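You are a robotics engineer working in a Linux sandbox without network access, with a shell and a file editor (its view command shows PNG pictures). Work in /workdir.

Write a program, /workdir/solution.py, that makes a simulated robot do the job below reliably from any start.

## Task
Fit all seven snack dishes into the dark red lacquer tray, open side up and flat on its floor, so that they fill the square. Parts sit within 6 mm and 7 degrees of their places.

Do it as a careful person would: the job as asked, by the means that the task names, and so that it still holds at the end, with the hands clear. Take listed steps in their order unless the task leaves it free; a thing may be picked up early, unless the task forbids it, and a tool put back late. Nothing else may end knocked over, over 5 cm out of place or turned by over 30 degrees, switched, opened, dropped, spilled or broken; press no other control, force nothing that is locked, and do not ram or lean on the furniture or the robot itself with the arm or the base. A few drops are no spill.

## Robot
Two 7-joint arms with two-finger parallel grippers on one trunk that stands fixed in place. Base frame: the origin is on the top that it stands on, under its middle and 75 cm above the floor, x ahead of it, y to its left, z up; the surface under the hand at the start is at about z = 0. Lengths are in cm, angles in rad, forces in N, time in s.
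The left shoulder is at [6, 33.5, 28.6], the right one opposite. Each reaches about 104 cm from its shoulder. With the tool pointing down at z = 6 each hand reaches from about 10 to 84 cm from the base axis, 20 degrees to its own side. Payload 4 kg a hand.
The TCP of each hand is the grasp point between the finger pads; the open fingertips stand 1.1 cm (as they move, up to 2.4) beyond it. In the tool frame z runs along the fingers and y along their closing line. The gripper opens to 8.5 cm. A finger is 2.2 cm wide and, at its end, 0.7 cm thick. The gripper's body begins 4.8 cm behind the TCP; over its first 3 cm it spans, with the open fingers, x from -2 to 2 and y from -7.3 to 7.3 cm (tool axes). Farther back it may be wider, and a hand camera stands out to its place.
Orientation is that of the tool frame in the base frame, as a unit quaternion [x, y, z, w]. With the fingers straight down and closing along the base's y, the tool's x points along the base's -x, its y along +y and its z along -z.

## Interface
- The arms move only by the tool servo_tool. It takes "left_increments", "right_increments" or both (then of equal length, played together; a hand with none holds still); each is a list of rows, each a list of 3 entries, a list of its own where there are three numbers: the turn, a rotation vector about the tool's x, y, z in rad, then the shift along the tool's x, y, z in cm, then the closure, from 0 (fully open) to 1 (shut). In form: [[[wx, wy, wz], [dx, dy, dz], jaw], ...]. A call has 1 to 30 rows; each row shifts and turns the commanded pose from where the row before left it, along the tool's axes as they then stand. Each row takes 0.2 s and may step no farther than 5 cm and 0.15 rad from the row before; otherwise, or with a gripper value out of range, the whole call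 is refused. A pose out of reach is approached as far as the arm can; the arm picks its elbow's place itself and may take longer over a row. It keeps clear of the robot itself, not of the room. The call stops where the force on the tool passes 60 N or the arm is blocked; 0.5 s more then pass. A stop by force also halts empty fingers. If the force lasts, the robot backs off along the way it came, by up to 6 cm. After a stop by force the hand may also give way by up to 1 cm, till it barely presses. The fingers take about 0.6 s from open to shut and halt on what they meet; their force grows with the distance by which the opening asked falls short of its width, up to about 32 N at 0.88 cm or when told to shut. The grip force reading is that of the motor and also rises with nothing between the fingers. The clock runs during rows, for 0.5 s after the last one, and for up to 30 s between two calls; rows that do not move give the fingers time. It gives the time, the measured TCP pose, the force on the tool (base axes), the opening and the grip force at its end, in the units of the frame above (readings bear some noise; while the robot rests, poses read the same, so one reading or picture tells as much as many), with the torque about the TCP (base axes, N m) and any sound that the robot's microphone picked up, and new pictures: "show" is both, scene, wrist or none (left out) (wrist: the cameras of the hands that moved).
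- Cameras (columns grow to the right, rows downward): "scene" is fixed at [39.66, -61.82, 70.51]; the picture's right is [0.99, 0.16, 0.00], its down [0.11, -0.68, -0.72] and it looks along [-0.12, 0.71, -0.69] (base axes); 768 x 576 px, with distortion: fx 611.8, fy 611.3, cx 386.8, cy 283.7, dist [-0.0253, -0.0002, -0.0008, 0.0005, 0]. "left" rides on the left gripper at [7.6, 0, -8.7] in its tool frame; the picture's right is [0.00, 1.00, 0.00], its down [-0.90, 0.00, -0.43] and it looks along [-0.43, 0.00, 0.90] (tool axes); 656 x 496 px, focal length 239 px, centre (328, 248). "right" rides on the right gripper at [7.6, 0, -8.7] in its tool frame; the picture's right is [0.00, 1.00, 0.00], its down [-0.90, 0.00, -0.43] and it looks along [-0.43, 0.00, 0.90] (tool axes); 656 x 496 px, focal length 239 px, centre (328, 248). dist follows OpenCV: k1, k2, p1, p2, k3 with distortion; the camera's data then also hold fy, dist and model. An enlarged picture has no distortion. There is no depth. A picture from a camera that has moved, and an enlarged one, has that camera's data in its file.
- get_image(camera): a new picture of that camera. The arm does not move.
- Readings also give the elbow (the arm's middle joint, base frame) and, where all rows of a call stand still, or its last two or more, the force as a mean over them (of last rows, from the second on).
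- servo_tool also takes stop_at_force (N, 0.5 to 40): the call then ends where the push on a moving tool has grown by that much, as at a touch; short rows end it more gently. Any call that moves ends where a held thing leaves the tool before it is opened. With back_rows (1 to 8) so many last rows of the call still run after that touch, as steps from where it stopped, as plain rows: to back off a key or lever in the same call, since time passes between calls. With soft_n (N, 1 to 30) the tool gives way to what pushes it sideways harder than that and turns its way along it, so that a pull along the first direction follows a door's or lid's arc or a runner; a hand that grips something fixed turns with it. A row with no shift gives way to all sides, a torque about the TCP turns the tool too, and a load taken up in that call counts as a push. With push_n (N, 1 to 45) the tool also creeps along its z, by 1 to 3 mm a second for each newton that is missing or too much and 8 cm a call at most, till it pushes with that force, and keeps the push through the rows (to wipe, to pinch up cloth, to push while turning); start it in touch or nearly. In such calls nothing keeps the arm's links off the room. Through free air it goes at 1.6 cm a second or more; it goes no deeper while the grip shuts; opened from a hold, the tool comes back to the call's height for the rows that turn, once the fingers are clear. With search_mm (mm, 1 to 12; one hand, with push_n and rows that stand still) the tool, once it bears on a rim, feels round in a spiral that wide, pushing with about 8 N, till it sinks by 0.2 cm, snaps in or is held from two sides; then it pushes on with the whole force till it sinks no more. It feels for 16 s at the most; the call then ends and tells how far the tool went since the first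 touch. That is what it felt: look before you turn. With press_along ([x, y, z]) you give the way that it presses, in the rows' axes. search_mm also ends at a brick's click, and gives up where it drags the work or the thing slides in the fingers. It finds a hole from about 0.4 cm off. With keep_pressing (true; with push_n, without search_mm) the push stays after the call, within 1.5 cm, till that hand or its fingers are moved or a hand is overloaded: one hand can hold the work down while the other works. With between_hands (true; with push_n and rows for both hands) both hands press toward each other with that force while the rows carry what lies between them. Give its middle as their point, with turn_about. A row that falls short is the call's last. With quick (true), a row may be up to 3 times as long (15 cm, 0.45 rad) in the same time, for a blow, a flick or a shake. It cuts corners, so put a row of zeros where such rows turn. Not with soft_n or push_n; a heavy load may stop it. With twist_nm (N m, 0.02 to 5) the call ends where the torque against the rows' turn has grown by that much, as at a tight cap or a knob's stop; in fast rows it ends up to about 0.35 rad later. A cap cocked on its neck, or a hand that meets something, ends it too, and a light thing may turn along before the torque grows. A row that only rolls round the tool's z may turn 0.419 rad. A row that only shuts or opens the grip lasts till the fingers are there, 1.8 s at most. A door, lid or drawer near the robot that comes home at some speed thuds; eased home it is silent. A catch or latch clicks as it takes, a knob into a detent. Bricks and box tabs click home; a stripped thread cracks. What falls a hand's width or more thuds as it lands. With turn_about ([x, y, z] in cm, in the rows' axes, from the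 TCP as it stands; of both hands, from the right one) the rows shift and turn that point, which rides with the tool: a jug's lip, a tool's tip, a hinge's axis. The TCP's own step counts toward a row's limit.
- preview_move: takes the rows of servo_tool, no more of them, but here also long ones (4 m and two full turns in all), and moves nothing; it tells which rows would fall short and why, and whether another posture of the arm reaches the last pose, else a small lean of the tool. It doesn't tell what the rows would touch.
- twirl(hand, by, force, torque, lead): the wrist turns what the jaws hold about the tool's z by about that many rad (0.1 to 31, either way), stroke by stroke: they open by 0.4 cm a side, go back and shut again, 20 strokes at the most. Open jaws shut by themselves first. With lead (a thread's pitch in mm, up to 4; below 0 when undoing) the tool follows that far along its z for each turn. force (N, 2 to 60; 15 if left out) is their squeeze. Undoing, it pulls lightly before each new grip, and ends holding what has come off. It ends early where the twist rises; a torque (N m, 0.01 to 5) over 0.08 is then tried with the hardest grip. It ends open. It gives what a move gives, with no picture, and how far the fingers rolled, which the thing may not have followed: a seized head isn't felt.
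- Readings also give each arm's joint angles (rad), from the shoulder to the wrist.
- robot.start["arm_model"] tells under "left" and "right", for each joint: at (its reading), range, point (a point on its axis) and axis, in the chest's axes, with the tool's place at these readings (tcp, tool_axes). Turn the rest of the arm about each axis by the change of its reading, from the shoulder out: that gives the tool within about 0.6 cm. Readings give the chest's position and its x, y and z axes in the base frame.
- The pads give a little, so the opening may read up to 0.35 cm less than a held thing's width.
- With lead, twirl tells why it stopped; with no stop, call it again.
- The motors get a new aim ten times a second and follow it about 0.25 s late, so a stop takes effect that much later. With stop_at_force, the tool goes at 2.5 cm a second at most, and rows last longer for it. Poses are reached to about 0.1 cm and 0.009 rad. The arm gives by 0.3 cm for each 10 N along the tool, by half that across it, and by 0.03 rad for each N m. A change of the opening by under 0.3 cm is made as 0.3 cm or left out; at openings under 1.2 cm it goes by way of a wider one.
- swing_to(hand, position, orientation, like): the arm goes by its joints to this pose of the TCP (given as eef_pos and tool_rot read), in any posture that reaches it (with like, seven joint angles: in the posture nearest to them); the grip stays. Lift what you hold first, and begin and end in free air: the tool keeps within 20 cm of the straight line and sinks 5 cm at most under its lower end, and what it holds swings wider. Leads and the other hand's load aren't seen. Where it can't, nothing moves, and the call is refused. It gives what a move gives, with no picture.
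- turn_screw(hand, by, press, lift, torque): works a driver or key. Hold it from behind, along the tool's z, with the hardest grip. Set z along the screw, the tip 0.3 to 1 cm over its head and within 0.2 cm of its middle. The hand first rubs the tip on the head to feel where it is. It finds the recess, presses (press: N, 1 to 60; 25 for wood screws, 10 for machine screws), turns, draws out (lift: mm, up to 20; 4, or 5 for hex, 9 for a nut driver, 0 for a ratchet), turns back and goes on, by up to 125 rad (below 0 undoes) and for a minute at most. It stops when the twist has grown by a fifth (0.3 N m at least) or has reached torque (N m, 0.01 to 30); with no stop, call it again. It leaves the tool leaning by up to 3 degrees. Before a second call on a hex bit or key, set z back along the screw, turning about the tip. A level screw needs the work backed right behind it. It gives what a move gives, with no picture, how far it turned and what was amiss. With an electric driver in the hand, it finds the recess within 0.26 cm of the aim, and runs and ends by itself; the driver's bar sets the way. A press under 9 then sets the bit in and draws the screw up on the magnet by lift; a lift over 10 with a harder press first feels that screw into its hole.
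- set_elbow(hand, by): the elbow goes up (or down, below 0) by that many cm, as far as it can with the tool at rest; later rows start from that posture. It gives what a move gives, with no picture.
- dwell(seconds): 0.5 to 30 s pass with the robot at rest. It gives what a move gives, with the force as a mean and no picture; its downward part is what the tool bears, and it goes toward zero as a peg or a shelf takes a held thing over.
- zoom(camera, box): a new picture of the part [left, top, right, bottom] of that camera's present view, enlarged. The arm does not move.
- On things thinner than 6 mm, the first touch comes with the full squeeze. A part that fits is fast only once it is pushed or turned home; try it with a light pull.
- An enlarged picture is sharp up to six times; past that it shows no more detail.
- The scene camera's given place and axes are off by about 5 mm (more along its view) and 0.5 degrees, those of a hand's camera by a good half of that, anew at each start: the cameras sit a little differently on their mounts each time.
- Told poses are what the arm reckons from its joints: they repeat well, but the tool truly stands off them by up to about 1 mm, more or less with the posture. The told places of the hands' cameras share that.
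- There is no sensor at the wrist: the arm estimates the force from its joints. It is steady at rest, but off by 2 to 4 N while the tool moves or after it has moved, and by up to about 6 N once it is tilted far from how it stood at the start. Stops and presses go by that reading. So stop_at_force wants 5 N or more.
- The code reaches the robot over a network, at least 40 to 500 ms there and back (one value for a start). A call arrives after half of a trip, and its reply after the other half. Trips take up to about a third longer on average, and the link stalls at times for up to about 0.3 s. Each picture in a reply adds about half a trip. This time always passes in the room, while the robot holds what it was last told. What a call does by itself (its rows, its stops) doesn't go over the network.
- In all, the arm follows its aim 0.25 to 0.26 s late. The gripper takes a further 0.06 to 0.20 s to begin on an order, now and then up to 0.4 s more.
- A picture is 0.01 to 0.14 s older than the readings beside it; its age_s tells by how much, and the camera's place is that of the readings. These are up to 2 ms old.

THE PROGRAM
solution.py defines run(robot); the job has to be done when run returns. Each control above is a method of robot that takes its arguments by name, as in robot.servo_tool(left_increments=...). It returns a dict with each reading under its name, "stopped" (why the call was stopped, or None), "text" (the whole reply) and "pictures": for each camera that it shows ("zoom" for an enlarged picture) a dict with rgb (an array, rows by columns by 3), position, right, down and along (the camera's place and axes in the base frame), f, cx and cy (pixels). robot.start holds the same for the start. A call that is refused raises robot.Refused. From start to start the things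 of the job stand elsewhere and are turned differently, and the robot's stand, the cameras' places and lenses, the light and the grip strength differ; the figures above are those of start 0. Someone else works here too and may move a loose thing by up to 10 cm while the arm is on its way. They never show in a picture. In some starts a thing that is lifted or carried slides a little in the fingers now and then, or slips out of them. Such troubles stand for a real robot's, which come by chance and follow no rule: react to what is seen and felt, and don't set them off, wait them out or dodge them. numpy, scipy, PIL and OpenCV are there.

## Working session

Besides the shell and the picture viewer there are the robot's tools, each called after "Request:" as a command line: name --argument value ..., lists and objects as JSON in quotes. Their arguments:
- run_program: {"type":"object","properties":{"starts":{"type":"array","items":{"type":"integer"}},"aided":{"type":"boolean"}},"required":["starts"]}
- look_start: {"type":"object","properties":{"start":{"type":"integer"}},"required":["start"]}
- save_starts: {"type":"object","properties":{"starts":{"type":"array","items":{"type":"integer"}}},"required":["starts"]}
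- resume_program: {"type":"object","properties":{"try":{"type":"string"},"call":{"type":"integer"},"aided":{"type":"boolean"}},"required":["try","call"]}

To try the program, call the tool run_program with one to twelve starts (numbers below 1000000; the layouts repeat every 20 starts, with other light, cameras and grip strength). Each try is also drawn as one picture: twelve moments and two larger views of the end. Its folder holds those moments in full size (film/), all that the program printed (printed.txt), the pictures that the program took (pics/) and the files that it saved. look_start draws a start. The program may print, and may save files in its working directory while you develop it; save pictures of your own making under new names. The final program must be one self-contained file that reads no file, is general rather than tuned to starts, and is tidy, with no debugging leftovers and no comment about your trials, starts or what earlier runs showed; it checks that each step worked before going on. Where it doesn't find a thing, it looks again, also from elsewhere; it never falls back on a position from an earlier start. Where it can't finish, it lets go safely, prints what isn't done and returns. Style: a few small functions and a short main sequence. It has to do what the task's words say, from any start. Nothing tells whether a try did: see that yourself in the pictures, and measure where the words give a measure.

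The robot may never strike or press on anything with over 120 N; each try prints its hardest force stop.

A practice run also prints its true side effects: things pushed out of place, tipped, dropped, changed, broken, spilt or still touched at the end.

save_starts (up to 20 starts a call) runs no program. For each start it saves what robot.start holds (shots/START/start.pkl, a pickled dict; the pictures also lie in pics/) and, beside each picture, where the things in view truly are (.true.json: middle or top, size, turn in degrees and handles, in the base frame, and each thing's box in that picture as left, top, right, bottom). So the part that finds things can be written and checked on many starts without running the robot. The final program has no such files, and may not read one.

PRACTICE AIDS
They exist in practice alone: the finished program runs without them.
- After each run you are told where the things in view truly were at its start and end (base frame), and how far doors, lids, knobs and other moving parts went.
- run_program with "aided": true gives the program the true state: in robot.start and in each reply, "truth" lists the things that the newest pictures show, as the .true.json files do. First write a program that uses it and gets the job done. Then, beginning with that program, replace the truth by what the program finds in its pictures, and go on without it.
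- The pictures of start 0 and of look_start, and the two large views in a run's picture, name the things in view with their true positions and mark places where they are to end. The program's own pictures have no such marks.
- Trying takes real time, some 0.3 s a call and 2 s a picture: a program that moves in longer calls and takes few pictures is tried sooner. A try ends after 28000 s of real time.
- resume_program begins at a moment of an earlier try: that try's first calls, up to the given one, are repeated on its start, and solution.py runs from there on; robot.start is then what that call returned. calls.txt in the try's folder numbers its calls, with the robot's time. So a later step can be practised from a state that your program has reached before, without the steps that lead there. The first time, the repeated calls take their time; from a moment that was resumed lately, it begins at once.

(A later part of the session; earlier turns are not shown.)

```bash
cd /workdir; cat src/e_arm.py src/f_plan.py
```

```text
# ---------------------------------------------------------------- moving

UPPER_ARM, FOREARM, WRIST, FINGERTIP = 42.1, 31.4, 30.95, 2.4
AJAR, SHUT = 0.79, 1.0          # closures of the jaws: 1.8 cm open, and shut
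HAND = np.array([[0, 0, 1.2, 1.8], [0, 3.2, -2.5, 1.6], [0, -3.2, -2.5, 1.6], [0, 4.5, -5.5, 2.2],
                 [0, -4.5, -5.5, 2.2], [8.4, 0, -9.8, 2.7], [-4.5, 0, -11, 3.2], [5, 0, -17, 4.5],
                 [0, 0, -WRIST, 7]])    # balls round the hand: tool x, y, z and radius
DOWN = motion([0, 0, 0, 0, np.pi, 0])
IMPOSSIBLE = 100.0              # a cost from which on a pose or a plan is ruled out


def ramp(value, fine, limit):
    """A cost that is 0 at `fine`, rises to 4 at `limit` and rules out what lies beyond."""
    part = np.maximum((value - fine) / (limit - fine), 0)
    return np.where(part > 1, IMPOSSIBLE * part, 4 * part ** 2)


class Arm:
    """One arm: what it reaches, and its moves."""

    def __init__(self, robot, hand, room):
        self.robot, self.hand, self.room = robot, hand, room
        self.model, self.chest = robot.start["arm_model"][hand], np.array(robot.start["chest position"])
        self.shoulder = self.chest + self.model["point"][1]
        self.sense = np.sign(self.model["axis"][6][2])
        self.camera, self.jaw = Camera(), AJAR
        self.read(robot.start)
        self.mount = inv(self.pose) @ View(robot.start["pictures"][hand], self.camera).told

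    def read(self, reply, aim=None):
        """Takes in a reply; `aim` is the pose that was commanded, if the move got there."""
        self.pose = frame(*reply[self.hand + "_eef_pos"])
        self.pose[:3, :3] = Rotation.from_quat(reply[self.hand + "_tool_rot"]).as_matrix()
        self.joints, self.elbow = np.array(reply[self.hand + "_joint angles"]), np.array(reply[self.hand + "_elbow"])
        self.opening = reply[self.hand + "_opening"]
        lag = np.ones(6) if aim is None or reply["stopped"] else difference(aim, self.pose)
        arrived = norm(lag[:3]) < 0.6 and norm(lag[3:]) < 0.04
        self.aim = aim @ motion(lag / 12) if arrived else self.pose
        return arrived

    def look(self):
        view = View(self.robot.get_image(camera=self.hand)["pictures"][self.hand], self.camera)
        self.pose = view.told @ inv(self.mount)
        return view

    def posture(self, tools):
        """With the elbow up: the wrist's distance and bearing, its bend and its roll, and the elbow."""
        line = tools[..., :3, 3] - WRIST * tools[..., :3, 2] - self.shoulder
        distance, way = norm(line, axis=-1, keepdims=True), unit(line)
        cosine = np.clip((UPPER_ARM ** 2 + distance ** 2 - FOREARM ** 2) / (2 * UPPER_ARM * distance), -1, 1)
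        upper = UPPER_ARM * (way * cosine + unit([0, 0, 1] - way * way[..., 2:]) * np.sqrt(1 - cosine ** 2))
        x, y, z = np.einsum("...i,...ij->j...", unit(line - upper), tools[..., :3, :3])
        return (distance[..., 0], np.arctan2(way[..., 1], way[..., 0]), np.arccos(np.clip(z, -1, 1)),
                np.arctan2(y, x), self.shoulder + upper)

    def twist(self, tools):
        """How far the wrist has to roll to come to these tool poses."""
        return abs(self.posture(tools)[3] - self.sense * self.joints[6])

    def strain(self, tools):
        """The cost of tool poses: near the ends of the joints, or near something in the room."""
        distance, _, bend, roll, _ = self.posture(tools)
        balls = apply(tools, HAND[:, :3])
        room, height = self.room.clearance(balls, HAND[:, 3]).min(-1), (balls[..., 1:, 2] - HAND[1:, 3]).min(-1)
        return (ramp(distance, 29, 25.2) + ramp(distance, 67, 72.5) + ramp(abs(roll), 2.4, 2.95)
                + ramp(bend, 0.5, 0.15) + ramp(bend, 1.7, 2.0) + ramp(room, 4, 0.5) + ramp(height, 3.8, 2))

    def route(self, start, goal, load=None, below=()):
        """The cheapest of some bowed ways between two tool poses, as (cost, poses).

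        `load` is the shape in the hand with its pose there; passing over things `below` costs extra.
        """
        _, bearings, _, rolls, _ = self.posture(np.array([start, goal]))
        roll = self.sense * self.joints[6] if start is self.aim else rolls[0]
        rough = rolls[1] - roll + bearings[1] - bearings[0]
        turn = rough + wrap(heading(goal) - heading(start) - rough)
        pivot = frame(*load[1][:3, 3]) if load else np.eye(4)
        first, last = start @ pivot, goal @ pivot
        lean = Rotation.from_matrix((inv(first) @ frame(yaw=-turn) @ last)[:3, :3]).as_rotvec()
        time = np.linspace(0, 1, 41)[:, None]
        bows = [np.zeros(3)] + [size * frame(yaw=k * np.pi / 4)[:3, 0] for size in (5, 11) for k in range(8)]
        ways, extra = [], []
        for begin, end in [(0, 1), (0.3, 1), (0, 0.7), (0.6, 1), (0, 0.4), (0.3, 0.7)]:
            part = np.clip((time - begin) / (end - begin), 0, 1)
            turned = motion(part * [0, 0, 0, 0, 0, turn]) @ first @ motion(part * np.r_[0, 0, 0, lean])
            for bow in bows:
                turned[:, :3, 3] = first[:3, 3] + time * (last - first)[:3, 3] + np.sin(np.pi * time) * bow
                ways.append(turned @ inv(pivot))
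                extra.append(0.05 * norm(bow) + 0.2 * (1 - end + begin))
        ways = np.array(ways)
        costs = self.strain(ways)
        if load:
            outline = apply(ways @ load[1], load[0].outline[::4])
            costs += ramp(self.room.clearance(outline).min(-1), 1.5, -1)
            for shape, pose in below:
                costs += 3 * (shape.distance(pose, outline) < 0).mean(-1)
        costs = costs[:, 1:-1].mean(1) + extra
        return costs.min(), ways[costs.argmin()]

    def rows(self, way, pace):
        """Poses along a way that lie no more than a row apart."""
        steps = np.array([difference(a, b) for a, b in zip(way[:-1], way[1:])])
        lengths = np.maximum(norm(steps[:, :3], axis=1) / pace, norm(steps[:, 3:], axis=1) / 0.135) + 1e-9
        marks = np.r_[0, np.cumsum(lengths)]
        places = np.interp(np.linspace(0, marks[-1], int(np.ceil(marks[-1])) + 1)[1:], marks, np.arange(len(way)))
        whole = np.minimum(places.astype(int), len(steps) - 1)
        return [way[i] @ motion(steps[i] * (place - i)) for i, place in zip(whole, places)]

    def servo(self, poses, **options):
        steps = [difference(a, b) for a, b in zip([self.aim] + poses, poses)]
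        rows = [[step[3:].tolist(), step[:3].tolist(), self.jaw] for step in steps]
        return self.read(self.robot.servo_tool(**{self.hand + "_increments": rows}, **options), poses[-1])

    def move(self, goal, pace=2.0, **options):
        """A short straight move; tells whether it got there."""
        return self.servo(self.rows([self.aim, goal], pace)[:29] + [goal], **options)

    def feel(self, goal, force):
        """A slow straight move that ends at a touch; tells whether it got there."""
        start = self.aim
        if self.move(goal, pace=0.35, stop_at_force=force):
            return True
        way = difference(start, goal)
        reached = start @ motion(way * (difference(start, self.pose)[:3] @ way[:3]) / (way[:3] @ way[:3]))
        if norm((reached - self.pose)[:3, 3]) < 0.2:
            self.aim = reached
        return False

    def travel(self, goal, load=None, below=()):
        """A long move through free air, with the elbow kept up; tells whether it got there."""
        poses = self.rows(self.route(self.aim, goal, load, below)[1], 3.0 if load else 4.0) + [goal]
        while poses:
            cramped = self.room.walls[1] - self.elbow[1] < 16
            count = 5 if cramped else 15
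            if not self.servo(poses[:count]):
                return False
            poses = poses[count:]
            stray = self.elbow - self.posture(self.pose)[4]
            if norm(stray) > 5 or (cramped and stray[1] > 1.5):
                self.raise_elbow()
        return True

    def raise_elbow(self):
        _, bearing, _, roll, _ = self.posture(self.pose)
        like = self.joints * [0, 1, 0, 1, 0, 1, 0]
        like[0] = self.sense * bearing
        like[6] = np.clip(self.joints[6] + wrap(self.sense * roll - self.joints[6]), -3, 3)
        LOG('raise elbow', self.elbow, self.posture(self.pose)[4], self.joints, like)
        self.swing(self.aim, like)

    def swing(self, goal, like):
        try:
            return self.read(self.robot.swing_to(
                hand=self.hand, position=goal[:3, 3].tolist(), like=[float(angle) for angle in like],
                orientation=Rotation.from_matrix(goal[:3, :3]).as_quat().tolist()), goal)
        except self.robot.Refused:
            return False

    def take_posture(self, joints):
        pose = frame(*self.model["tcp"])
        pose[:3, :3] = np.transpose(self.model["tool_axes"])
        for axis, point, angle in list(zip(self.model["axis"], self.model["point"], joints - self.model["at"]))[::-1]:
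            pose = motion(np.r_[point, angle * np.array(axis)]) @ frame(*-np.array(point)) @ pose
        return self.swing(frame(*self.chest) @ pose, joints)

    def set_jaw(self, closure):
        self.jaw = closure
        self.servo([self.aim])

    def holding(self):
        return self.jaw == SHUT and 0.18 < self.opening < 0.7

    def rise(self, height):
        if self.aim[2, 3] < height:
            self.move(raised(self.aim, height - self.aim[2, 3]))

    def ready(self):
        """Holds the hand high over the top, fingers down."""
        return self.take_posture(np.array([0.45, 0.1, 0, 1.75, 0, 1.29, np.clip(self.joints[6], -2.6, 2.6)]))

    def park(self):
        """Raises the arm out of the other one's way."""
        return self.take_posture(np.array([0.15, -0.3, 0, 1.5, 0, 0.95, self.joints[6]]))


# ---------------------------------------------------------------- planning

GRIP_DEPTHS = 1.9, 1.4          # of the fingertips under the dish's rim; the second stays above the tray's rim
HOVER, CARRY = 6.5, 4.7         # height of the hand over its grip on arrival; of a carried dish over the top
SPREAD = 1.018                  # shares out the tray's play among the gaps
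FINGERS = np.array([[x, y, z] for x in (-1.1, 0, 1.1) for y in (-1.75, -0.9, 0.9, 1.75) for z in (1.2, FINGERTIP)])

Step = namedtuple("Step", "dish arm grip slot seat cost")


def seats_of(name, corners):
    """The poses in the tray that put a shape on these corners; more than one if it is symmetric."""
    shape, corners = SHAPES[name], (np.array(corners) - 2) * UNIT
    middle, seats = corners.mean(0), []
    for start in range(len(corners)):
        turned = np.roll(corners, -start, axis=0) - middle
        yaw = np.arctan2(*(turned[1] - turned[0])[::-1]) - np.arctan2(*shape.along[0][::-1])
        if np.allclose(apply(frame(yaw=yaw), at_height(shape.cell, 0))[:, :2], turned):
            seats.append(frame(*middle * SPREAD, TRAY_FLOOR, yaw))
    return seats


def grips_of(shape):
    """The ways to pinch a wall, as tool poses on the dish, and how awkward each is."""
    grips, costs = [], []
    for along, out, reach in zip(shape.along, shape.out, shape.reach):
        for depth, shift, flip, tilt in product(GRIP_DEPTHS, (0, -1.5, 1.5, -3, 3), (0, np.pi), (0, -0.2, 0.2, -0.38, 0.38)):
            point = out * (reach - DISH_WALL / 2) + along * shift
            tip = frame(*point, DISH_HEIGHT - depth + 0.8 * abs(tilt), np.arctan2(*along[::-1]) + flip)
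            grip = tip @ DOWN @ motion([0, 0, 0, 0, tilt, 0]) @ frame(z=-FINGERTIP)
            inner = apply(grip, FINGERS)
            if shape.distance(np.eye(4), inner[inner[:, :2] @ out < reach]).max() < -DISH_WALL - 0.4:
                grips.append(grip)
                costs.append(0.3 * reach + 0.5 * abs(shift) + 8 * abs(tilt) + 0.8 * (GRIP_DEPTHS[0] - depth))
    return np.array(grips), np.array(costs)


GRIPS = {shape: grips_of(shape) for shape in SHAPES.values()}
SLOTS = [(SHAPES[name], seats_of(name, corners)) for name, corners in LAYOUT]


def reach_costs(arm, shape, pose):
    """What it costs an arm to come to each grip on a dish at this pose."""
    tools = pose @ GRIPS[shape][0]
    lean = np.arccos(np.clip(-tools[:, 2, 2], -1, 1))
    return np.maximum(arm.strain(tools), arm.strain(raised(tools, HOVER))) + ramp(lean, 0.4, 0.9)


def finger_costs(shape, pose, things):
    """How near the fingers come to other things at each grip on a dish at this pose."""
    fingers = apply(pose @ GRIPS[shape][0], FINGERS)
    costs = ramp(fingers[..., 2].min(-1), 0.6, 0.2)
    for other, place in things:
        gap = other.distance(place, fingers)
        if other is TRAY:
            gap = abs(gap + 0.25) - 0.25
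        lower = apply(inv(place), fingers)[..., 2] < other.height + 0.1
        costs += ramp(np.where(lower, gap, 9).min(-1), 0.7, 0.15)
    return costs


@lru_cache(maxsize=None)
def hindrance(slot, index):
    """For a seat, the finger costs of its grips: a row for each other dish in the tray, and one for the tray."""
    shape, seats = SLOTS[slot]
    things = [(other, places[0]) for other, places in SLOTS] + [(TRAY, np.eye(4))]
    return np.array([finger_costs(shape, seats[index], [thing]) for thing in things])


def plan(arms, active, tray, placed, picks, urgent=frozenset()):
    """The cheapest order in which to fill the free slots, the urgent dishes first, as (cost, steps).

    `picks` gives, for each loose dish and arm, the costs of the grips where the dish lies now.
    """
    choices = []
    for slot, (shape, seats) in enumerate(SLOTS):
        dishes = [dish for dish in picks if dish.shape is shape and slot not in placed]
        for (index, seat), arm in product(enumerate(seats), arms if dishes else ()):
            costs = reach_costs(arm, shape, tray @ seat)
            choices += [(dish, slot, index, arm, costs + picks[dish][arm]) for dish in dishes]

    @lru_cache(maxsize=None)
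    def finish(dishes, filled, last_arm):
        best = (np.inf if dishes else 0.0, ())
        for dish, slot, index, arm, costs in choices:
            if dish in (dishes & urgent or dishes) and slot not in filled:
                costs = costs + hindrance(slot, index)[[*filled, -1]].sum(0)
                rest, steps = finish(dishes - {dish}, filled | {slot}, arm)
                total = min(costs.min(), IMPOSSIBLE) + rest + 0.5 * (arm is not last_arm)
                if total < best[0]:
                    best = total, (Step(dish, arm, costs.argmin(), slot, SLOTS[slot][1][index], costs.min()), *steps)
        return best

    return finish(frozenset(picks), frozenset(placed), active)


def gap_between(shape, pose, other, place):
    """The distance between two dishes' walls, seen from above (negative if they overlap)."""
    return max(other.parting(place, apply(pose, shape.outline)), shape.parting(pose, apply(place, other.outline)))


def best_seat(shape, seat, neighbours):
    """The pose near a seat that keeps a dish farthest from its neighbours and the tray's walls."""
    def crowding(step):
        pose = seat @ frame(step[0], step[1], 0, step[2] / 6)
        gaps = [gap_between(shape, pose, *neighbour) for neighbour in neighbours]
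        gaps += list(TRAY_INNER - np.r_[apply(pose, shape.outline).max(0)[:2], -apply(pose, shape.outline).min(0)[:2]])
        return np.log(np.exp(-np.array(gaps) / 0.06).sum()) + 8 * step @ step
    step = minimize(crowding, np.zeros(3), method="Powell", options={"xtol": 0.01, "ftol": 0.01}).x
    return seat @ frame(step[0], step[1], 0, step[2] / 6)


def viewpoints(point, height):
    """Tool poses, all round, from which the hand camera looks down on a point."""
    return np.array([frame(*point[:2], height, yaw) @ DOWN @ frame(0.09 * height - 7)
                     for yaw in np.arange(12) * np.pi / 6])


def vantages(arm, point, height, count):
    """A few tool poses, a quarter turn apart, that are easy to take and look down on or near a point."""
    offsets = np.array(list(product((0, -4, 4, -8, 8), repeat=2)))
    poses = np.array([viewpoints(point[:2] + offset, height) for offset in offsets])
    costs = arm.strain(poses) + 0.05 * (offsets ** 2).sum(1, keepdims=True)
    poses, costs = poses[costs.argmin(0), np.arange(12)], costs.min(0)
    runs = (np.arange(12)[:, None] + 3 * np.arange(count)) % 12
    run = runs[(costs[runs].sum(1) + 0.3 * arm.twist(poses)[runs].min(1)).argmin()]
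    run = run[np.argsort(arm.posture(poses[run])[3])]
    return poses[run if arm.twist(poses[run[0]]) < arm.twist(poses[run[-1]]) else run[::-1]]
```

```bash
cd /workdir; cat src/g_table.py src/h_job.py
```

```text
# ---------------------------------------------------------------- keeping track

SURE, LIKELY = 0.86, 0.7        # share of a rim that must agree: of a new find, of a thing in its known place
FINE = (0.25, 0.15, 0.15)       # search spans that do not reach a neighbour's rim


class Dish:
    """A dish that is not in its place."""

    def __init__(self, shape, pose):
        self.shape, self.pose = shape, pose


def in_place(slot, pose):
    """Whether a dish at this pose in the tray lies flat on its floor, well within what is allowed."""
    shape, seats = SLOTS[slot]
    errors = [difference(frame(*seat[:2, 3] / SPREAD, TRAY_FLOOR, heading(seat)), pose) for seat in seats]
    return (any(norm(error[:2]) < 0.47 and abs(error[5]) < 0.08 for error in errors)
            and abs(shape.heights(pose) - TRAY_FLOOR).max() < 0.5)


class Table:
    """What is known of the tray and the dishes. `placed` holds, by slot, poses in the tray."""

    def __init__(self):
        self.tray, self.loose, self.placed, self.lost = None, [], {}, []
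        self.cells = at_height(np.mgrid[-12:90:3, -54:84:3].reshape(2, -1).T, DISH_HEIGHT)
        self.unsearched = np.ones(len(self.cells))

    def contents(self, tray=np.eye(4), but=None):
        return [(SLOTS[slot][0], tray @ pose) for slot, pose in self.placed.items() if slot != but]

    def dishes(self, but=None):
        """Shape and pose of all known dishes but one, which is given as a loose dish or as a slot."""
        return [(dish.shape, dish.pose) for dish in self.loose if dish is not but] + self.contents(self.tray, but)

    def things(self, but=None):
        return self.dishes(but) + ([] if self.tray is None else [(TRAY, self.tray)])

    def missing(self):
        return list((Counter(shape for shape, _ in SLOTS) - Counter(shape for shape, _ in self.dishes())).elements())

    def in_the_way(self, dish):
        """Whether a loose dish lies in the tray or on something."""
        return dish.shape.heights(dish.pose).max() > 0.45

    def interest(self):
        """How much it is worth to look at each cell."""
        middle = (35, 0) if self.tray is None else self.tray[:2, 3]
        return self.unsearched * np.exp(-(norm(self.cells[:, :2] - middle - (8, 8), axis=1) / 36) ** 4)

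    def lose(self, shape, pose):
        """Notes where a thing was last seen, so that the search looks there first."""
        LOG('lose', shape.name, pose[:3, 3])
        self.unsearched += 5 * np.exp(-(norm(self.cells - pose[:3, 3], axis=1) / 10) ** 2)
        self.lost.append((shape, pose))

    def take_out(self, slot):
        """Counts a placed dish as loose again."""
        LOG('take out', slot, self.placed[slot][:3, 3])
        self.loose.append(Dish(SLOTS[slot][0], self.tray @ self.placed.pop(slot)))

    def add(self, shape, pose):
        """Takes in a find, unless it is a dish that is known already."""
        if shape not in self.missing() or any(
                other is shape and shape.offset(pose, place) < 2.5 for other, place in self.dishes()):
            return
        LOG('  found', shape.name, pose[:3, 3], heading(pose), pose[2, 2])
        for slot in set(range(len(SLOTS))) - set(self.placed):
            if SLOTS[slot][0] is shape and self.tray is not None and in_place(slot, inv(self.tray) @ pose):
                self.placed[slot] = levelled(inv(self.tray) @ pose, TRAY_FLOOR)
                return
        self.loose.append(Dish(shape, pose))

    def track_tray(self, view, held=()):
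        """Fits the tray with all that sits in it, seeking it anew if need be; tells whether it is seen."""
        rims, others = Rims([(TRAY, np.eye(4)), *self.contents()]), [(d.shape, d.pose) for d in self.loose] + list(held)
        leeway = FLAT if view.camera.calibrated else ROUGH
        if self.tray is not None:
            pose, share = fit([view], rims, self.tray, leeway, others)
            LOG('  tray', share, difference(self.tray, pose))
            if share > LIKELY:
                self.tray = levelled(pose, 0)
                return True
        found = detect(view, TRAY, 0, leeway, others, self.contents())
        LOG('  tray detect', [round(s, 2) for s, _ in found[:2]])
        if not found or found[0][0] < LIKELY:
            return False
        turns = [levelled(found[0][1], 0) @ frame(yaw=turn * np.pi / 2) for turn in range(4)]
        self.tray = turns[0] if self.tray is None else max(turns, key=lambda pose: pose[:3, 0] @ self.tray[:3, 0])
        return True

    def refit(self, view, shape, pose, but, spans=(0.5, 0.25, 0.15)):
        """A dish's pose in this view, and whether it is there: True, False, or None if the view cannot tell."""
        rims, others = Rims([(shape, np.eye(4))]), self.dishes(but)
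        shown = rims.visible(view, pose, others).mean()
        if shown < 0.3 or unit(view.eye - pose[:3, 3])[2] < 0.75:
            return pose, None
        fitted, share = fit([view], rims, pose, FLAT, others, spans)
        LOG('  track', shape.name, shown, share, difference(pose, fitted))
        return (fitted, True) if share > LIKELY else (pose, False if shown > 0.6 else None)

    def track_loose(self, view, dish):
        """Refits a loose dish, or drops it from the list if it has gone; tells whether it is seen."""
        dish.pose, there = self.refit(view, dish.shape, dish.pose, dish)
        if there is False:
            self.loose.remove(dish)
            self.lose(dish.shape, dish.pose)
        return there

    def track_placed(self, view, slot):
        shape = SLOTS[slot][0]
        pose, there = self.refit(view, shape, self.tray @ self.placed[slot], slot, FINE)
        self.placed[slot] = levelled(inv(self.tray) @ pose, TRAY_FLOOR)
        if there is False:
            del self.placed[slot]
            self.lose(shape, pose)
        elif not in_place(slot, self.placed[slot]):
            self.take_out(slot)

    def update(self, view):
        """Takes in all that a view with an empty hand shows; tells whether the tray is seen."""
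        self.unsearched[view.shows(self.cells) & (unit(view.eye - self.cells)[:, 2] > 0.8)] *= 0.2
        tray_seen = self.track_tray(view)
        if not view.camera.calibrated:
            return tray_seen
        for dish in list(self.loose):
            self.track_loose(view, dish)
        for slot in list(self.placed) if tray_seen else ():
            self.track_placed(view, slot)
        for shape, level in product(dict.fromkeys(self.missing()), (0, TRAY_FLOOR) if tray_seen else (0,)):
            for share, pose in detect(view, shape, level) if shape in self.missing() else ():
                if share > SURE and (TRAY.distance(self.tray, pose[None, :3, 3])[0] < 0) == (level > 0):
                    self.add(shape, levelled(pose, level))
        return tray_seen


# ---------------------------------------------------------------- the job

FIRM = np.array([0.04, 0.06, 0.04, 0.05, 0.008, 0.01])  # leeway of a pinched dish in the tool's axes: it only sags
SLID = np.array([0.3, 0.06, 0.4, 0.05, 0.1, 0.01])      # the same after it has slid
ROUNDS = 30


class GiveUp(Exception):
    """The job cannot be finished."""


class Job:
    """The robot at work. One arm is out at a time; `load` is the shape in its hand with its pose there."""

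    def __init__(self, robot):
        self.room, self.table = Room(), Table()
        self.arms = [Arm(robot, hand, self.room) for hand in ("right", "left")]
        self.room.posts = np.array([(0, 0, 5.5)] + [(*arm.shoulder[:2], 4.8) for arm in self.arms])
        self.arm, self.load, self.penalties = self.arms[0], None, defaultdict(float)
        for arm in self.arms:
            view = View(robot.start["pictures"][arm.hand], arm.camera)
            self.room.add(view)
            self.table.track_tray(view)
            arm.set_jaw(AJAR)
        self.arms[1].park()
        self.arm.ready()

    def use(self, arm):
        """Brings this arm out and the other one back."""
        if arm is not self.arm:
            LOG('switch to', arm.hand)
            self.arm.rise(21)
            self.arm.park()
            self.arm = arm
            arm.ready()

    # ---- looking

    def survey(self):
        view = self.arm.look()
        self.table.update(view)
        self.room.add(view, self.table.things())
        return view

    def look_round(self, point, count=2):
        """Pictures of a place from above, a quarter turn apart."""
        views = []
        for pose in vantages(self.arm, point, 16, count):
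            self.arm.travel(pose)
            views.append(self.arm.look())
        return views

    def calibrate(self):
        """Finds how the camera sits on the hand, from three views of the tray."""
        camera, table = self.arm.camera, self.table
        views = self.look_round(table.tray[:3, 3], 3)
        table.track_tray(views[-1])
        pose, share = fit(views, Rims([(TRAY, np.eye(4)), *table.contents()]), table.tray, FLAT,
                          spans=(0.9, 0.5, 0.3, 0.15), calibrate=True)
        LOG('calibrate', self.arm.hand, share, pose[:3, 3], difference(np.eye(4), camera.error))
        camera.calibrated = share > SURE
        if not camera.calibrated:
            camera.error = np.eye(4)
            table.lose(TRAY, table.tray)
            self.look_further()
            return
        for view in views:
            table.update(view)
            self.room.add(view, table.things())

    def look_further(self):
        """Looks from where the most is to be gained."""
        poses = np.vstack([viewpoints(point, 24)[::2] for point in product(range(5, 75, 10), range(-35, 75, 10))])
        cells = apply(inv(poses), self.table.cells)
        covered = (abs(cells[..., 0] - 5) < 10) & (abs(cells[..., 1]) < 19)
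        gain = covered @ (self.table.interest() * (self.table.cells[:, :2] < self.room.walls).all(1))
        scores = np.array([gain / gain.max() - 0.1 * arm.strain(poses) - 0.02 * arm.twist(poses)
                           - 0.4 * (arm is not self.arm) for arm in self.arms])
        arm, best = np.unravel_index(scores.argmax(), scores.shape)
        LOG('search', [s.name for s in self.table.missing()], arm, poses[best][:3, 3], heading(poses[best]))
        self.use(self.arms[arm])
        self.arm.travel(poses[best])
        self.survey()

    def look_for_lost(self, shape, pose):
        """Looks closely where a dish was last seen; it may have fallen and lie tilted."""
        table = self.table
        views = self.look_round(pose[:3, 3])
        for view in views:
            table.update(view)
        if shape in table.missing():
            share, found = detect_fallen(views, shape, pose[:3, 3], table.things())
            LOG('fallen', shape.name, share, found)
            if share > LIKELY:
                table.add(shape, found)

    def search(self):
        """Looks from one place after another till the tray and all dishes are known."""
        table = self.table
        for _ in range(25):
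            if table.tray is None:
                self.look_further()
            elif not self.arm.camera.calibrated:
                self.calibrate()
            elif table.lost:
                shape, pose = table.lost.pop(0)
                if shape in table.missing():
                    self.look_for_lost(shape, pose)
            elif table.missing():
                self.look_further()
            else:
                return
        raise GiveUp("not found: " + ", ".join(shape.name for shape in table.missing() or [TRAY]))

    def inspect(self):
        """Checks from two sides that all dishes lie flat and in their places."""
        table = self.table
        views = self.look_round(table.tray[:3, 3])
        if not all([table.update(view) for view in views]):
            table.lose(TRAY, table.tray)
            self.look_further()
            return False
        for slot in list(table.placed):
            shape = SLOTS[slot][0]
            pose, share = fit(views, Rims([(shape, np.eye(4))]), table.tray @ table.placed[slot],
                              LOOSE / 4, table.dishes(slot), FINE)
            LOG('inspect', slot, share, difference(table.tray @ table.placed[slot], pose))
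            if share < LIKELY or not in_place(slot, inv(table.tray) @ pose):
                del table.placed[slot]
                table.lose(shape, pose)
        return len(table.placed) == len(SLOTS)

    # ---- deciding

    def pick_costs(self, dish):
        shape, others = dish.shape, self.table.things(but=dish)
        common = GRIPS[shape][1] + finger_costs(shape, dish.pose, others)
        return {arm: common + reach_costs(arm, shape, dish.pose) + self.penalties[arm, shape] for arm in self.arms}

    def next_step(self):
        """Plans the rest of the job; while the tray is empty, the pattern may lie four ways."""
        table = self.table
        picks = {dish: self.pick_costs(dish) for dish in table.loose}
        urgent = frozenset(filter(table.in_the_way, table.loose))
        trays = [table.tray @ frame(yaw=turn * np.pi / 2) for turn in range(1 if table.placed else 4)]
        plans = [plan(self.arms, self.arm, tray, table.placed, picks, urgent) for tray in trays]
        best = np.argmin([cost for cost, _ in plans])
        table.tray, step = trays[best], plans[best][1][0]
        LOG('plan', [round(c, 1) for c, _ in plans], [(s.dish.shape.name, s.slot, s.arm.hand[0], round(s.cost, 1)) for s in plans[best][1]])
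        if step.cost < IMPOSSIBLE and all(gap_between(step.dish.shape, table.tray @ step.seat, other.shape, other.pose) > 0.1
                                          for other in urgent - {step.dish}):
            return step
        arm, costs = min(picks[step.dish].items(), key=lambda item: item[1].min())
        if costs.min() >= IMPOSSIBLE:
            raise GiveUp(f"the {step.dish.shape.name} dish cannot be reached")
        return step._replace(arm=arm, grip=costs.argmin(), seat=None)

    def free_spot(self):
        """A pose on the bare top for the held dish, from where it can well be taken to the tray."""
        (shape, held), arm, table = self.load, self.arm, self.table
        spots = np.array([frame(x, y, 0, turn * np.pi / 4) for x in range(6, 80, 3) for y in range(-42, 70, 3) for turn in range(8)])
        outlines = apply(spots, shape.outline[::3])
        gaps = np.min([other.distance(pose, outlines).min(1) for other, pose in table.things()], axis=0)
        costs = (arm.strain(spots @ inv(held)) + ramp(gaps, 4, 1.5) + ramp(self.room.clearance(outlines).min(1), 5, 1.5)
                 + ramp(self.room.bare(outlines).mean(1), 0.95, 0.6) + 0.03 * norm(spots[:, :3, 3] - arm.pose[:3, 3], axis=1))
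        order = np.argsort(costs)
        order = [i for i in order[:max((costs < IMPOSSIBLE).sum(), 1)][:400:8]
                 if all(gap_between(shape, spots[i], *thing) > 1 for thing in table.things())] or order[:1]
        dishes = [Dish(shape, spots[i]) for i in order]
        later = [plan(self.arms, arm, table.tray, table.placed, {dish: self.pick_costs(dish)})[0] for dish in dishes]
        return dishes[np.argmin(costs[order] + later)].pose

    # ---- handling

    def see_load(self, view):
        """Refits the pinched dish in the tool's frame; tells whether it is seen there."""
        (shape, held), tool = self.load, self.arm.pose
        rims = Rims([(shape, held)])
        pose, share = fit([view], rims, tool, FIRM, spans=(0.4, 0.25, 0.15))
        LOG('  held', share, difference(tool, pose))
        if share < SURE or norm(difference(tool, pose)[::2] / FIRM[::2]) > 2.3:
            slides = motion([[x, 0, z, 0, turn, 0] for x, z, turn in product(
                np.linspace(-1.2, 1.2, 9), np.linspace(-0.3, 1.5, 7), np.linspace(-0.6, 0.6, 25))])
            guesses = [tool] + (promising([view], rims, tool @ slides, 6) if share < SURE else [])
            pose, share = max((fit([view], rims, guess, SLID) for guess in guesses),
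                              key=lambda item: item[1] - 0.05 * norm(difference(tool, item[0])))
            LOG('  SLID', share, difference(tool, pose))
        if share > LIKELY:
            self.load = shape, inv(tool) @ pose @ held
        return share > LIKELY

    def load_pose(self):
        return self.arm.pose @ self.load[1]

    def tool_for(self, pose):
        """The tool pose that brings the pinched dish to this pose."""
        return pose @ inv(self.load[1])

    def pick(self, dish, grip):
        """Pinches a dish and lifts it; tells whether it hangs well in the fingers."""
        arm, table, planned = self.arm, self.table, dish.pose
        if not arm.travel(dish.pose @ frame(z=HOVER) @ grip):
            return False
        self.survey()
        if dish not in table.loose or dish.shape.offset(dish.pose, planned) > 1.5:
            return False
        arm.move(dish.pose @ frame(z=2.7) @ grip)
        if not table.track_loose(arm.look(), dish):
            self.doubt(dish)
            return False
        arm.move(dish.pose @ frame(z=2.2) @ grip)
        if not arm.feel(dish.pose @ grip, 8):
            self.doubt(dish)
            return False
        arm.set_jaw(SHUT)
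        LOG('gripped', arm.opening, difference(dish.pose @ grip, arm.pose))
        table.loose.remove(dish)
        self.load = dish.shape, inv(arm.pose) @ dish.pose
        return (arm.holding() and arm.move(raised(arm.aim, CARRY - dish.shape.heights(dish.pose).min()), pace=1.2)
                and self.see_load(arm.look()))

    def doubt(self, dish):
        """Backs off from a dish that is not where it was taken to be."""
        self.arm.move(dish.pose @ frame(z=HOVER) @ inv(dish.pose) @ self.arm.aim)
        if dish in self.table.loose:
            self.table.loose.remove(dish)
            self.table.lose(dish.shape, dish.pose)

    def carry(self, pose):
        """Brings the pinched dish, level and low, over this pose."""
        if self.load_pose()[2, 2] < 0.995 and not self.arm.move(self.tool_for(levelled(self.load_pose(), CARRY))):
            return False
        return self.arm.travel(self.tool_for(levelled(pose, CARRY)), self.load, self.table.dishes())

    def line_up(self, seat):
        """Holds the pinched dish just over its seat, as seen in one picture with the tray."""
        arm, table = self.arm, self.table
        for _ in range(6):
            view = arm.look()
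            if not self.see_load(view) or not table.track_tray(view, [(self.load[0], self.load_pose())]):
                return False
            goal = self.tool_for(table.tray @ seat @ frame(z=DISH_HEIGHT + 0.5))
            error = difference(arm.aim, goal)
            LOG('line up', error, difference(arm.aim, arm.pose))
            if not (self.carry(table.tray @ seat) if norm(error[:3]) > 3 else arm.move(goal, pace=1.0)):
                return False
            if norm(error[:3]) < 0.2 and norm(error[3:]) < 0.02:
                return True
        return False

    def place(self, slot, seat):
        """Carries the dish to its slot and sets it down; lets go only if it stands on the tray's floor."""
        arm, table, shape = self.arm, self.table, self.load[0]
        neighbours = [(other, table.placed.get(key, seats[0])) for key, (other, seats) in enumerate(SLOTS) if key != slot]
        seat = best_seat(shape, seat, neighbours)
        LOG('seat', seat[:2, 3], min(gap_between(shape, seat, *n) for n in neighbours))
        if not self.carry(table.tray @ seat):
            return False
        for _ in range(3):
            if not self.line_up(seat):
                return False
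            arm.feel(self.tool_for(table.tray @ seat @ frame(z=-0.2)), 6)
            seen = self.see_load(arm.look())
            pose = inv(table.tray) @ self.load_pose()
            LOG('down', difference(seat, pose), shape.heights(pose).max())
            if seen and shape.heights(pose).max() < TRAY_FLOOR + 0.8:
                table.placed[slot] = levelled(pose, TRAY_FLOOR)
                self.let_go()
                return slot in table.placed
            if not arm.move(raised(arm.aim, CARRY - shape.heights(pose).min()), pace=1.0):
                return False
        return False

    def let_go(self):
        self.load = None
        self.arm.set_jaw(AJAR)
        self.arm.move(raised(self.arm.aim, HOVER), pace=1.5)
        self.survey()

    def put_aside(self):
        """Sets the dish down on the bare top if it is still in the fingers, and notes where to seek it."""
        arm, shape = self.arm, self.load[0]
        arm.set_jaw(SHUT)
        if arm.holding():
            spot = self.free_spot()
            LOG('put aside', spot[:3, 3], heading(spot))
            arm.move(raised(arm.aim, max(CARRY - shape.heights(self.load_pose()).min(), 0)), pace=1.0)
            self.carry(spot)
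        if arm.holding():
            self.see_load(arm.look())
            arm.feel(self.tool_for(levelled(self.load_pose(), -0.5)), 7)
        self.table.lose(shape, self.load_pose())
        self.let_go()

    def transfer(self, step):
        """Takes one dish to its slot or, if that cannot be done in one go, to a better place on the top."""
        LOG('transfer', step.dish.shape.name, step.slot, step.arm.hand, step.grip, step.cost, step.seat is None)
        self.use(step.arm)
        if not self.arm.camera.calibrated:
            return
        grips = GRIPS[step.dish.shape][0]
        done = self.pick(step.dish, grips[step.grip]) and step.seat is not None and self.place(step.slot, step.seat)
        if self.load:
            self.put_aside()
        if not done:
            self.penalties[step.arm, step.dish.shape] += 0.4 * (norm(grips - grips[step.grip], axis=(1, 2)) < 1)


def run(robot):
    robot = WRAP(robot)  # LOG(
    job = Job(robot)
    try:
        for _ in range(ROUNDS):
            job.search()
            if job.table.loose:
                job.transfer(job.next_step())
            elif job.inspect():
                print("Done: all seven dishes sit in the tray.")
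                break
        else:
            raise GiveUp("too many attempts failed")
    except GiveUp as reason:
        print(f"Not done: {len(job.table.placed)} of {len(SLOTS)} dishes sit in the tray; {reason}.")
    job.arm.rise(21)
```

```bash
cd /workdir/dev; cat build.sh devtail.py rp.py sm.py rec.py show.py; ls; ls ../runs; df -h . | tail -1
```

```text
#!/bin/bash
# dev/sol.py: with logging; dev/final.py: without
cd /workdir/src; cat [a-z]_*.py ../dev/devtail.py > ../dev/sol.py; cat [a-z]_*.py | grep -v 'LOG(' > ../dev/final.py


import pickle as _pickle, time as _time
_F = []
_N = [0, 0.0]
def _fmt(a):
    if isinstance(a, np.ndarray): return np.array2string(a, precision=3, suppress_small=True, max_line_width=250)
    if isinstance(a, (float, np.floating)): return '%.3f' % a
    return str(a).replace('np.float64', '')
def LOG(*a):
    if not _F: _F.append(open('log.txt', 'w'))
    _F[0].write('%d|%.0f ' % tuple(_N) + ' '.join(map(_fmt, a)) + '\n'); _F[0].flush()
class WRAP:
    def __init__(s, r): s.r, s.start, s.Refused, s.rec = r, r.start, r.Refused, open('rec.pkl', 'wb'); s.keep('start', {}, r.start)
    def keep(s, name, kw, o):
        o = dict(o)
        if 'pictures' in o: o['pictures'] = {k: {a: b for a, b in p.items() if a != 'rgb'} for k, p in o['pictures'].items()}
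        _pickle.dump((name, kw, o), s.rec); s.rec.flush()
    def __getattr__(s, name):
        def call(**kw):
            _N[0] += 1
            try: o = getattr(s.r, name)(**kw)
            except s.Refused as e:
                LOG('REFUSED', name, e); s.keep(name, kw, {'refused': str(e)}); raise
            _N[1] = o.get('time', _N[1]); s.keep(name, kw, o)
            if o.get('stopped'): LOG('STOPPED', name, o['stopped'])
            if 'sound' in o or 'heard' in o.get('text', ''): LOG('SOUND', o.get('sound'))
            return o
        return call
"""replay helpers: views and truth of a run"""
from lib import *
from rec import load
import sol
from sol import *
sol.LOG=lambda *a:None
import re,os
def truepose(t):
    k=t['name'].split()[0]; sh=TRAY if k=='lacquer' else SHAPES[k]
    y=np.radians(t['yaw']); a=np.arctan2(*sh.along[0][::-1]); P=frame(yaw=-a)
    o=apply(P,sh.outline); mid=(o.max(0)+o.min(0))/2
    return sh,frame(*t['centre'][:2],t['centre'][2]-sh.height/2,y)@frame(*-mid)@P
class Run:
    def __init__(s,d):
        s.d=d if '/' in d else '/workdir/runs/'+d; s.R=load(s.d); s.log=open(s.d+'/log.txt').read()
        s.cam={h:Camera() for h in('left','right')}
        for m in re.finditer(r'calibrate (\w+) \S+ \[.*?\] \[(.*?)\]',s.log): s.cam[m[1]].error=motion([float(x) for x in m[2].split()])
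        fs=[f for f in sorted(glob.glob(s.d+'/pics/*.png'),key=lambda f:int(os.path.basename(f).split('_')[0])) if not os.path.basename(f).startswith('000')]
        idx=[i for i,r in enumerate(s.R) if r[0] in('get_image','zoom')]
        s.file=dict(zip(idx,fs))
        st=s.R[0][2]; s.mount={}
        for h in s.cam:
            P=frame(*st[h+'_eef_pos']); P[:3,:3]=Rotation.from_quat(st[h+'_tool_rot']).as_matrix()
            s.mount[h]=inv(P)@View(dict(st['pictures'][h],rgb=np.zeros((20,20,3),np.uint8)),Camera()).told
    def pic(s,i):
        p=dict(list(s.R[i][2]['pictures'].values())[0]); p['rgb']=cv2.imread(s.file[i])[:,:,::-1].copy(); return p
    def view(s,i): return View(s.pic(i),s.cam[s.R[i][1]['camera']])
    def tool(s,i): return s.view(i).told@inv(s.mount[s.R[i][1]['camera']])
    def truth(s,i): return s.R[i][2].get('truth',[])
def draw(run,i,things,scale=2,out=None):
    v=run.view(i); im=cv2.resize(run.pic(i)['rgb'][:,:,::-1],None,fx=scale,fy=scale,interpolation=cv2.INTER_CUBIC)
    for k,(sh,p) in enumerate(things):
        P=apply(p,sh.rim); vis=Rims([(sh,np.eye(4))]).visible(v,p,[])
        for u,ok in zip((v.pixels(P)+.5)*scale-.5,vis):
            if abs(u).max()<5000: cv2.circle(im,tuple(np.round(u*16).astype(int)),16,[(255,0,0),(0,255,0),(255,0,255)][k%3] if ok else (0,0,255),-1,cv2.LINE_AA,4)
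    if out: cv2.imwrite(out,im)
    return im
"""summary of runs: python3 sm.py 008"""
from rp import *
import sys
def judge(T):
    T=[t for t in T if 'dish' in t['name'] or 'tray' in t['name']]
    P=[(truepose(t),t) for t in T]; tray=[p for (s,p),t in P if s is TRAY][0]; best=None
    for q in range(4):
        tr=tray@frame(yaw=q*np.pi/2); rows=[]
        for (s,p),t in P:
            if s is TRAY: continue
            es=[difference(tr@frame(*seat[:2,3]/SPREAD,.7,heading(seat)),p) for sh,seats in SLOTS if sh is s for seat in seats]
            e=min(es,key=lambda e:norm(e[:3])+abs(e[5])); rows.append((norm(e[:2]),abs(np.degrees(e[5])),abs(e[2]),t.get('tilt',0)))
        m=np.max(rows,0)
        if best is None or m[0]<best[0]: best=m
    return best,len(P)-1
if __name__=='__main__':
  for d in sorted(glob.glob(f'/workdir/runs/{sys.argv[1]}*')):
    R=load(d); L=open(d+'/log.txt').read().splitlines()
    out=open(d+'/printed.txt').read().strip()[-200:]
    T=[o['truth'] for n,k,o in R if 'truth' in o]
    s=''
    if T:
        m,n=judge(T[-1]); s=f'n={n} maxerr {m[0]:.2f}cm {m[1]:.1f}deg z{m[2]:.1f} tilt{m[3]}'
    print('==',os.path.basename(d),len(R),'calls',L[-1].split()[0],s,out)
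    for l in L:
        if re.search(r'\d (lose|take out|put aside|fallen|REFUSED|SOUND)|SLID|STOPPED(?!.*as much as was asked)',l): print('    ',l[:170])
        m=re.search(r' down \[(.*?)\] (\S+)',l)
        if m and float(m[2])>1.2: print('    ',l[:170])
import pickle,sys,numpy as np
def load(d):
    out=[]; f=open(d+'/rec.pkl','rb')
    while True:
        try: out.append(pickle.load(f))
        except EOFError: return out
if __name__=='__main__':
    R=load(sys.argv[1])
    for i in map(int,sys.argv[2:]):
        n,kw,o=R[i]; print('---',i,n,{k:(len(v) if 'incr' in k else v) for k,v in kw.items()}); print(o.get('text','')[:1500])
        if 'truth' in o: print([(t['name'][:6],t['centre'],t['yaw'],t['tilt']) for t in o['truth']])
"""python3 show.py run call...: pictures with true rims (flat ones)"""
from rp import *
import sys
r=Run(sys.argv[1]); ims=[]
for i in map(int,sys.argv[2:]):
    T=[truepose(t) for t in r.truth(i) if ('dish' in t['name'] or 'tray' in t['name']) and t['tilt']<1]
    im=draw(r,i,T,1); cv2.putText(im,str(i),(5,15),0,.5,(0,255,255)); ims.append(im)
while len(ims)%3 and len(ims)>3: ims.append(ims[0]*0)
cv2.imwrite('m.png',np.vstack([np.hstack(ims[k:k+3]) for k in range(0,len(ims),3)]))
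build.sh
devtail.py
final.py
flowers.pkl
geo.py
geo0.pkl
geo1.pkl
geo13.pkl
geo29.pkl
geo5.pkl
geo8.pkl
grid.py
lib.py
m.png
m0.png
m1.png
m2.png
m3.png
m4.png
mont.py
mont2.py
rec.py
rp.py
show.py
sm.py
sol.py
t1.py
t2.py
t3.py
t4.py
t5.py
t6.py
t7.py
t8.py
t9.py
u1.py
u2.py
u3.py
u4.py
u5.py
002_start17
003_start0
004_start0
005_start1
005_start10
005_start12
005_start13
005_start2
005_start29
005_start36
005_start4
005_start5
005_start8
006_start0
007_start0
007_start1
008_start0
008_start17
008_start2
008_start4
/dev/vda        252G  2.1G   80G   3% /
```

View /workdir/start0/pics/000_scene.png

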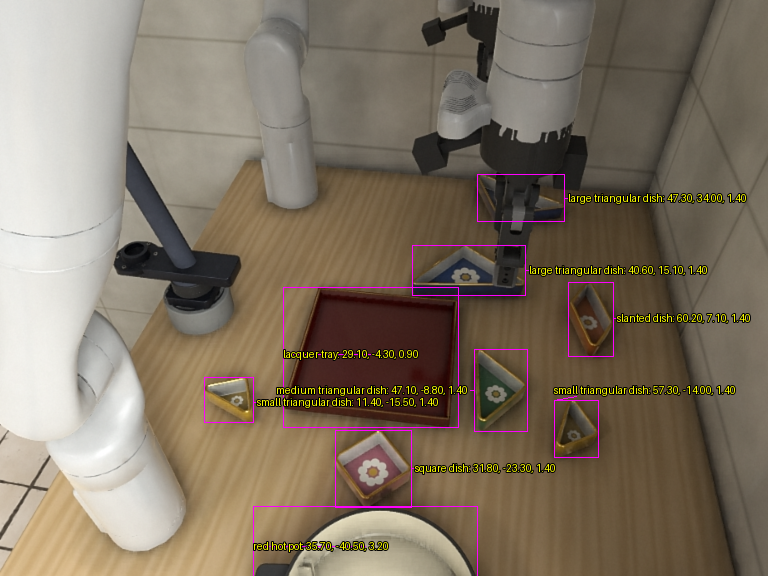

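```bash
cd /workdir/dev; python3 sm.py 008 2>&1 | cut -c1-200 | head -120
```

```text
== 008_start0 271 calls 270|408 n=7 maxerr 5.45cm 13.0deg z2.8 tilt0.0 Not done: 4 of 7 dishes sit in the tray; not found: small, slanted.
     32|51   SLID 0.853 [ 0.091  0.002  1.428  0.16  -0.112  0.017]
     71|96   SLID 1.000 [-0.149  0.016  0.099 -0.043 -0.029 -0.004]
     74|102   SLID 0.833 [ 0.352  0.033  0.325 -0.002 -0.033 -0.007]
     76|103   SLID 0.947 [ 0.091  0.03   0.101  0.01  -0.038 -0.007]
     78|104   SLID 0.895 [ 0.031  0.025  0.018  0.011 -0.013 -0.004]
     81|108   SLID 1.000 [-0.201  0.033 -0.34   0.001  0.11   0.007]
     81|108 down [ 0.106  0.041  0.553  0.075 -0.074 -0.01 ] 1.636
     83|110   SLID 0.889 [ 0.276  0.007  0.065  0.001 -0.084 -0.006]
     88|116   SLID 1.000 [-0.234  0.017 -0.17   0.001  0.096  0.002]
     88|116 down [ 0.005  0.007  0.592  0.07  -0.06  -0.006] 1.615
     95|122   SLID 1.000 [-0.011 -0.016 -0.308  0.013 -0.017  0.006]
     188|250 STOPPED servo_tool stopped in row 13 (left hand): the held thing left the tool; the commanded pose is now the measured one
     189|251 lose large [22.412 -3.66   4.716]
     192|254 lose small [28.614 -1.111  0.7  ]
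     197|262 lose slanted [26.083  3.38   0.7  ]
     197|262 fallen large 0.993 [[ 0.967 -0.255  0.002 23.984]
     201|283 fallen small 0.818 [[-0.119 -0.762 -0.637 33.813]
     205|293 fallen slanted 0 None
     206|304 STOPPED servo_tool stopped in row 11 (left hand): the arm was blocked (upper arm on something outside); the commanded pose is now the measured one
     214|316 lose square [34.789 -4.117  0.7  ]
     219|324 lose small [33.813  1.891  0.242]
     224|331 fallen small 0.485 [[ 0.5   -0.746  0.439 29.307]
     226|339 lose small [38.131 -9.006  0.7  ]
     231|347 fallen small 0.939 [[ 0.041  0.999 -0.004 38.201]
     240|371 STOPPED servo_tool stopped in row 5 (left hand): the arm was blocked (upper arm on something outside); the commanded pose is now the measured one
     249|386 STOPPED servo_tool stopped in row 11 (left hand): the arm was blocked (upper arm on something outside); the commanded pose is now the measured one
     251|390 STOPPED swing_to stopped (left hand): the arm was blocked (upper arm on something outside); the commanded pose is now the measured one
== 008_start17 433 calls 431|824 n=7 maxerr 25.58cm 178.0deg z0.7 tilt0.0 Not done: 3 of 7 dishes sit in the tray; too many attempts failed.
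     32|64 lose large [18.399 50.408 -0.032]
     45|90 lose large [18.41  50.366 -0.052]
     57|112 lose large [18.494 50.356 -0.007]
     69|135 lose large [18.404 50.385 -0.055]
     82|160 lose large [18.452 50.446 -0.035]
     95|188 lose large [18.522 50.338 -0.01 ]
     108|212 lose large [18.402 50.384 -0.052]
     121|238 lose large [18.385 50.402 -0.043]
     134|263 lose large [18.44  50.46  -0.029]
     146|286 lose large [18.514 50.342 -0.011]
     158|308 lose large [18.396 50.373 -0.039]
     170|331 lose large [18.525 50.355 -0.018]
     182|353 lose large [18.388 50.374 -0.05 ]
     216|408 lose large [18.46  50.438 -0.031]
     230|437 lose large [18.461 50.427 -0.033]
     243|464 lose large [18.513 50.359 -0.012]
     257|492 lose large [18.449 50.457 -0.031]
     272|517   SLID 1.000 [-0.138 -0.021 -0.106  0.054  0.002 -0.   ]
     289|545 lose large [18.522 50.34  -0.006]
     303|573 lose large [18.447 50.447 -0.042]
     316|600 lose large [18.526 50.335 -0.025]
     330|628 lose large [18.457 50.46  -0.036]
     343|655 lose large [18.51  50.355 -0.01 ]
     378|715 lose large [18.439 50.484 -0.028]
     391|742 lose large [18.503 50.341 -0.012]
     404|769 lose large [18.512 50.358 -0.019]
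     418|797 lose large [18.46  50.476 -0.033]
     431|824 lose large [18.516 50.351 -0.007]
== 008_start2 180 calls 178|270 n=7 maxerr 0.32cm 1.0deg z0.0 tilt0.0 Done: all seven dishes sit in the tray.
     49|80   SLID 0.976 [ 0.075  0.013 -0.004  0.018  0.056 -0.012]
     103|163   SLID 0.955 [ 0.281  0.035  0.183  0.041 -0.029  0.004]
     145|224   SLID 1.000 [ 0.138  0.013 -0.11   0.02  -0.035  0.003]
     147|225   SLID 0.857 [ 0.019  0.012 -0.022  0.009 -0.005  0.002]
== 008_start4 191 calls 189|253 n=7 maxerr 0.27cm 1.0deg z0.0 tilt0.0 Done: all seven dishes sit in the tray.
     24|37   SLID 1.000 [-0.123 -0.008 -0.057  0.044  0.001 -0.001]
     40|57 lose large [26.779 34.039  0.005]
     157|216   SLID 1.000 [ 0.172 -0.004 -0.041  0.011 -0.05   0.004]
```

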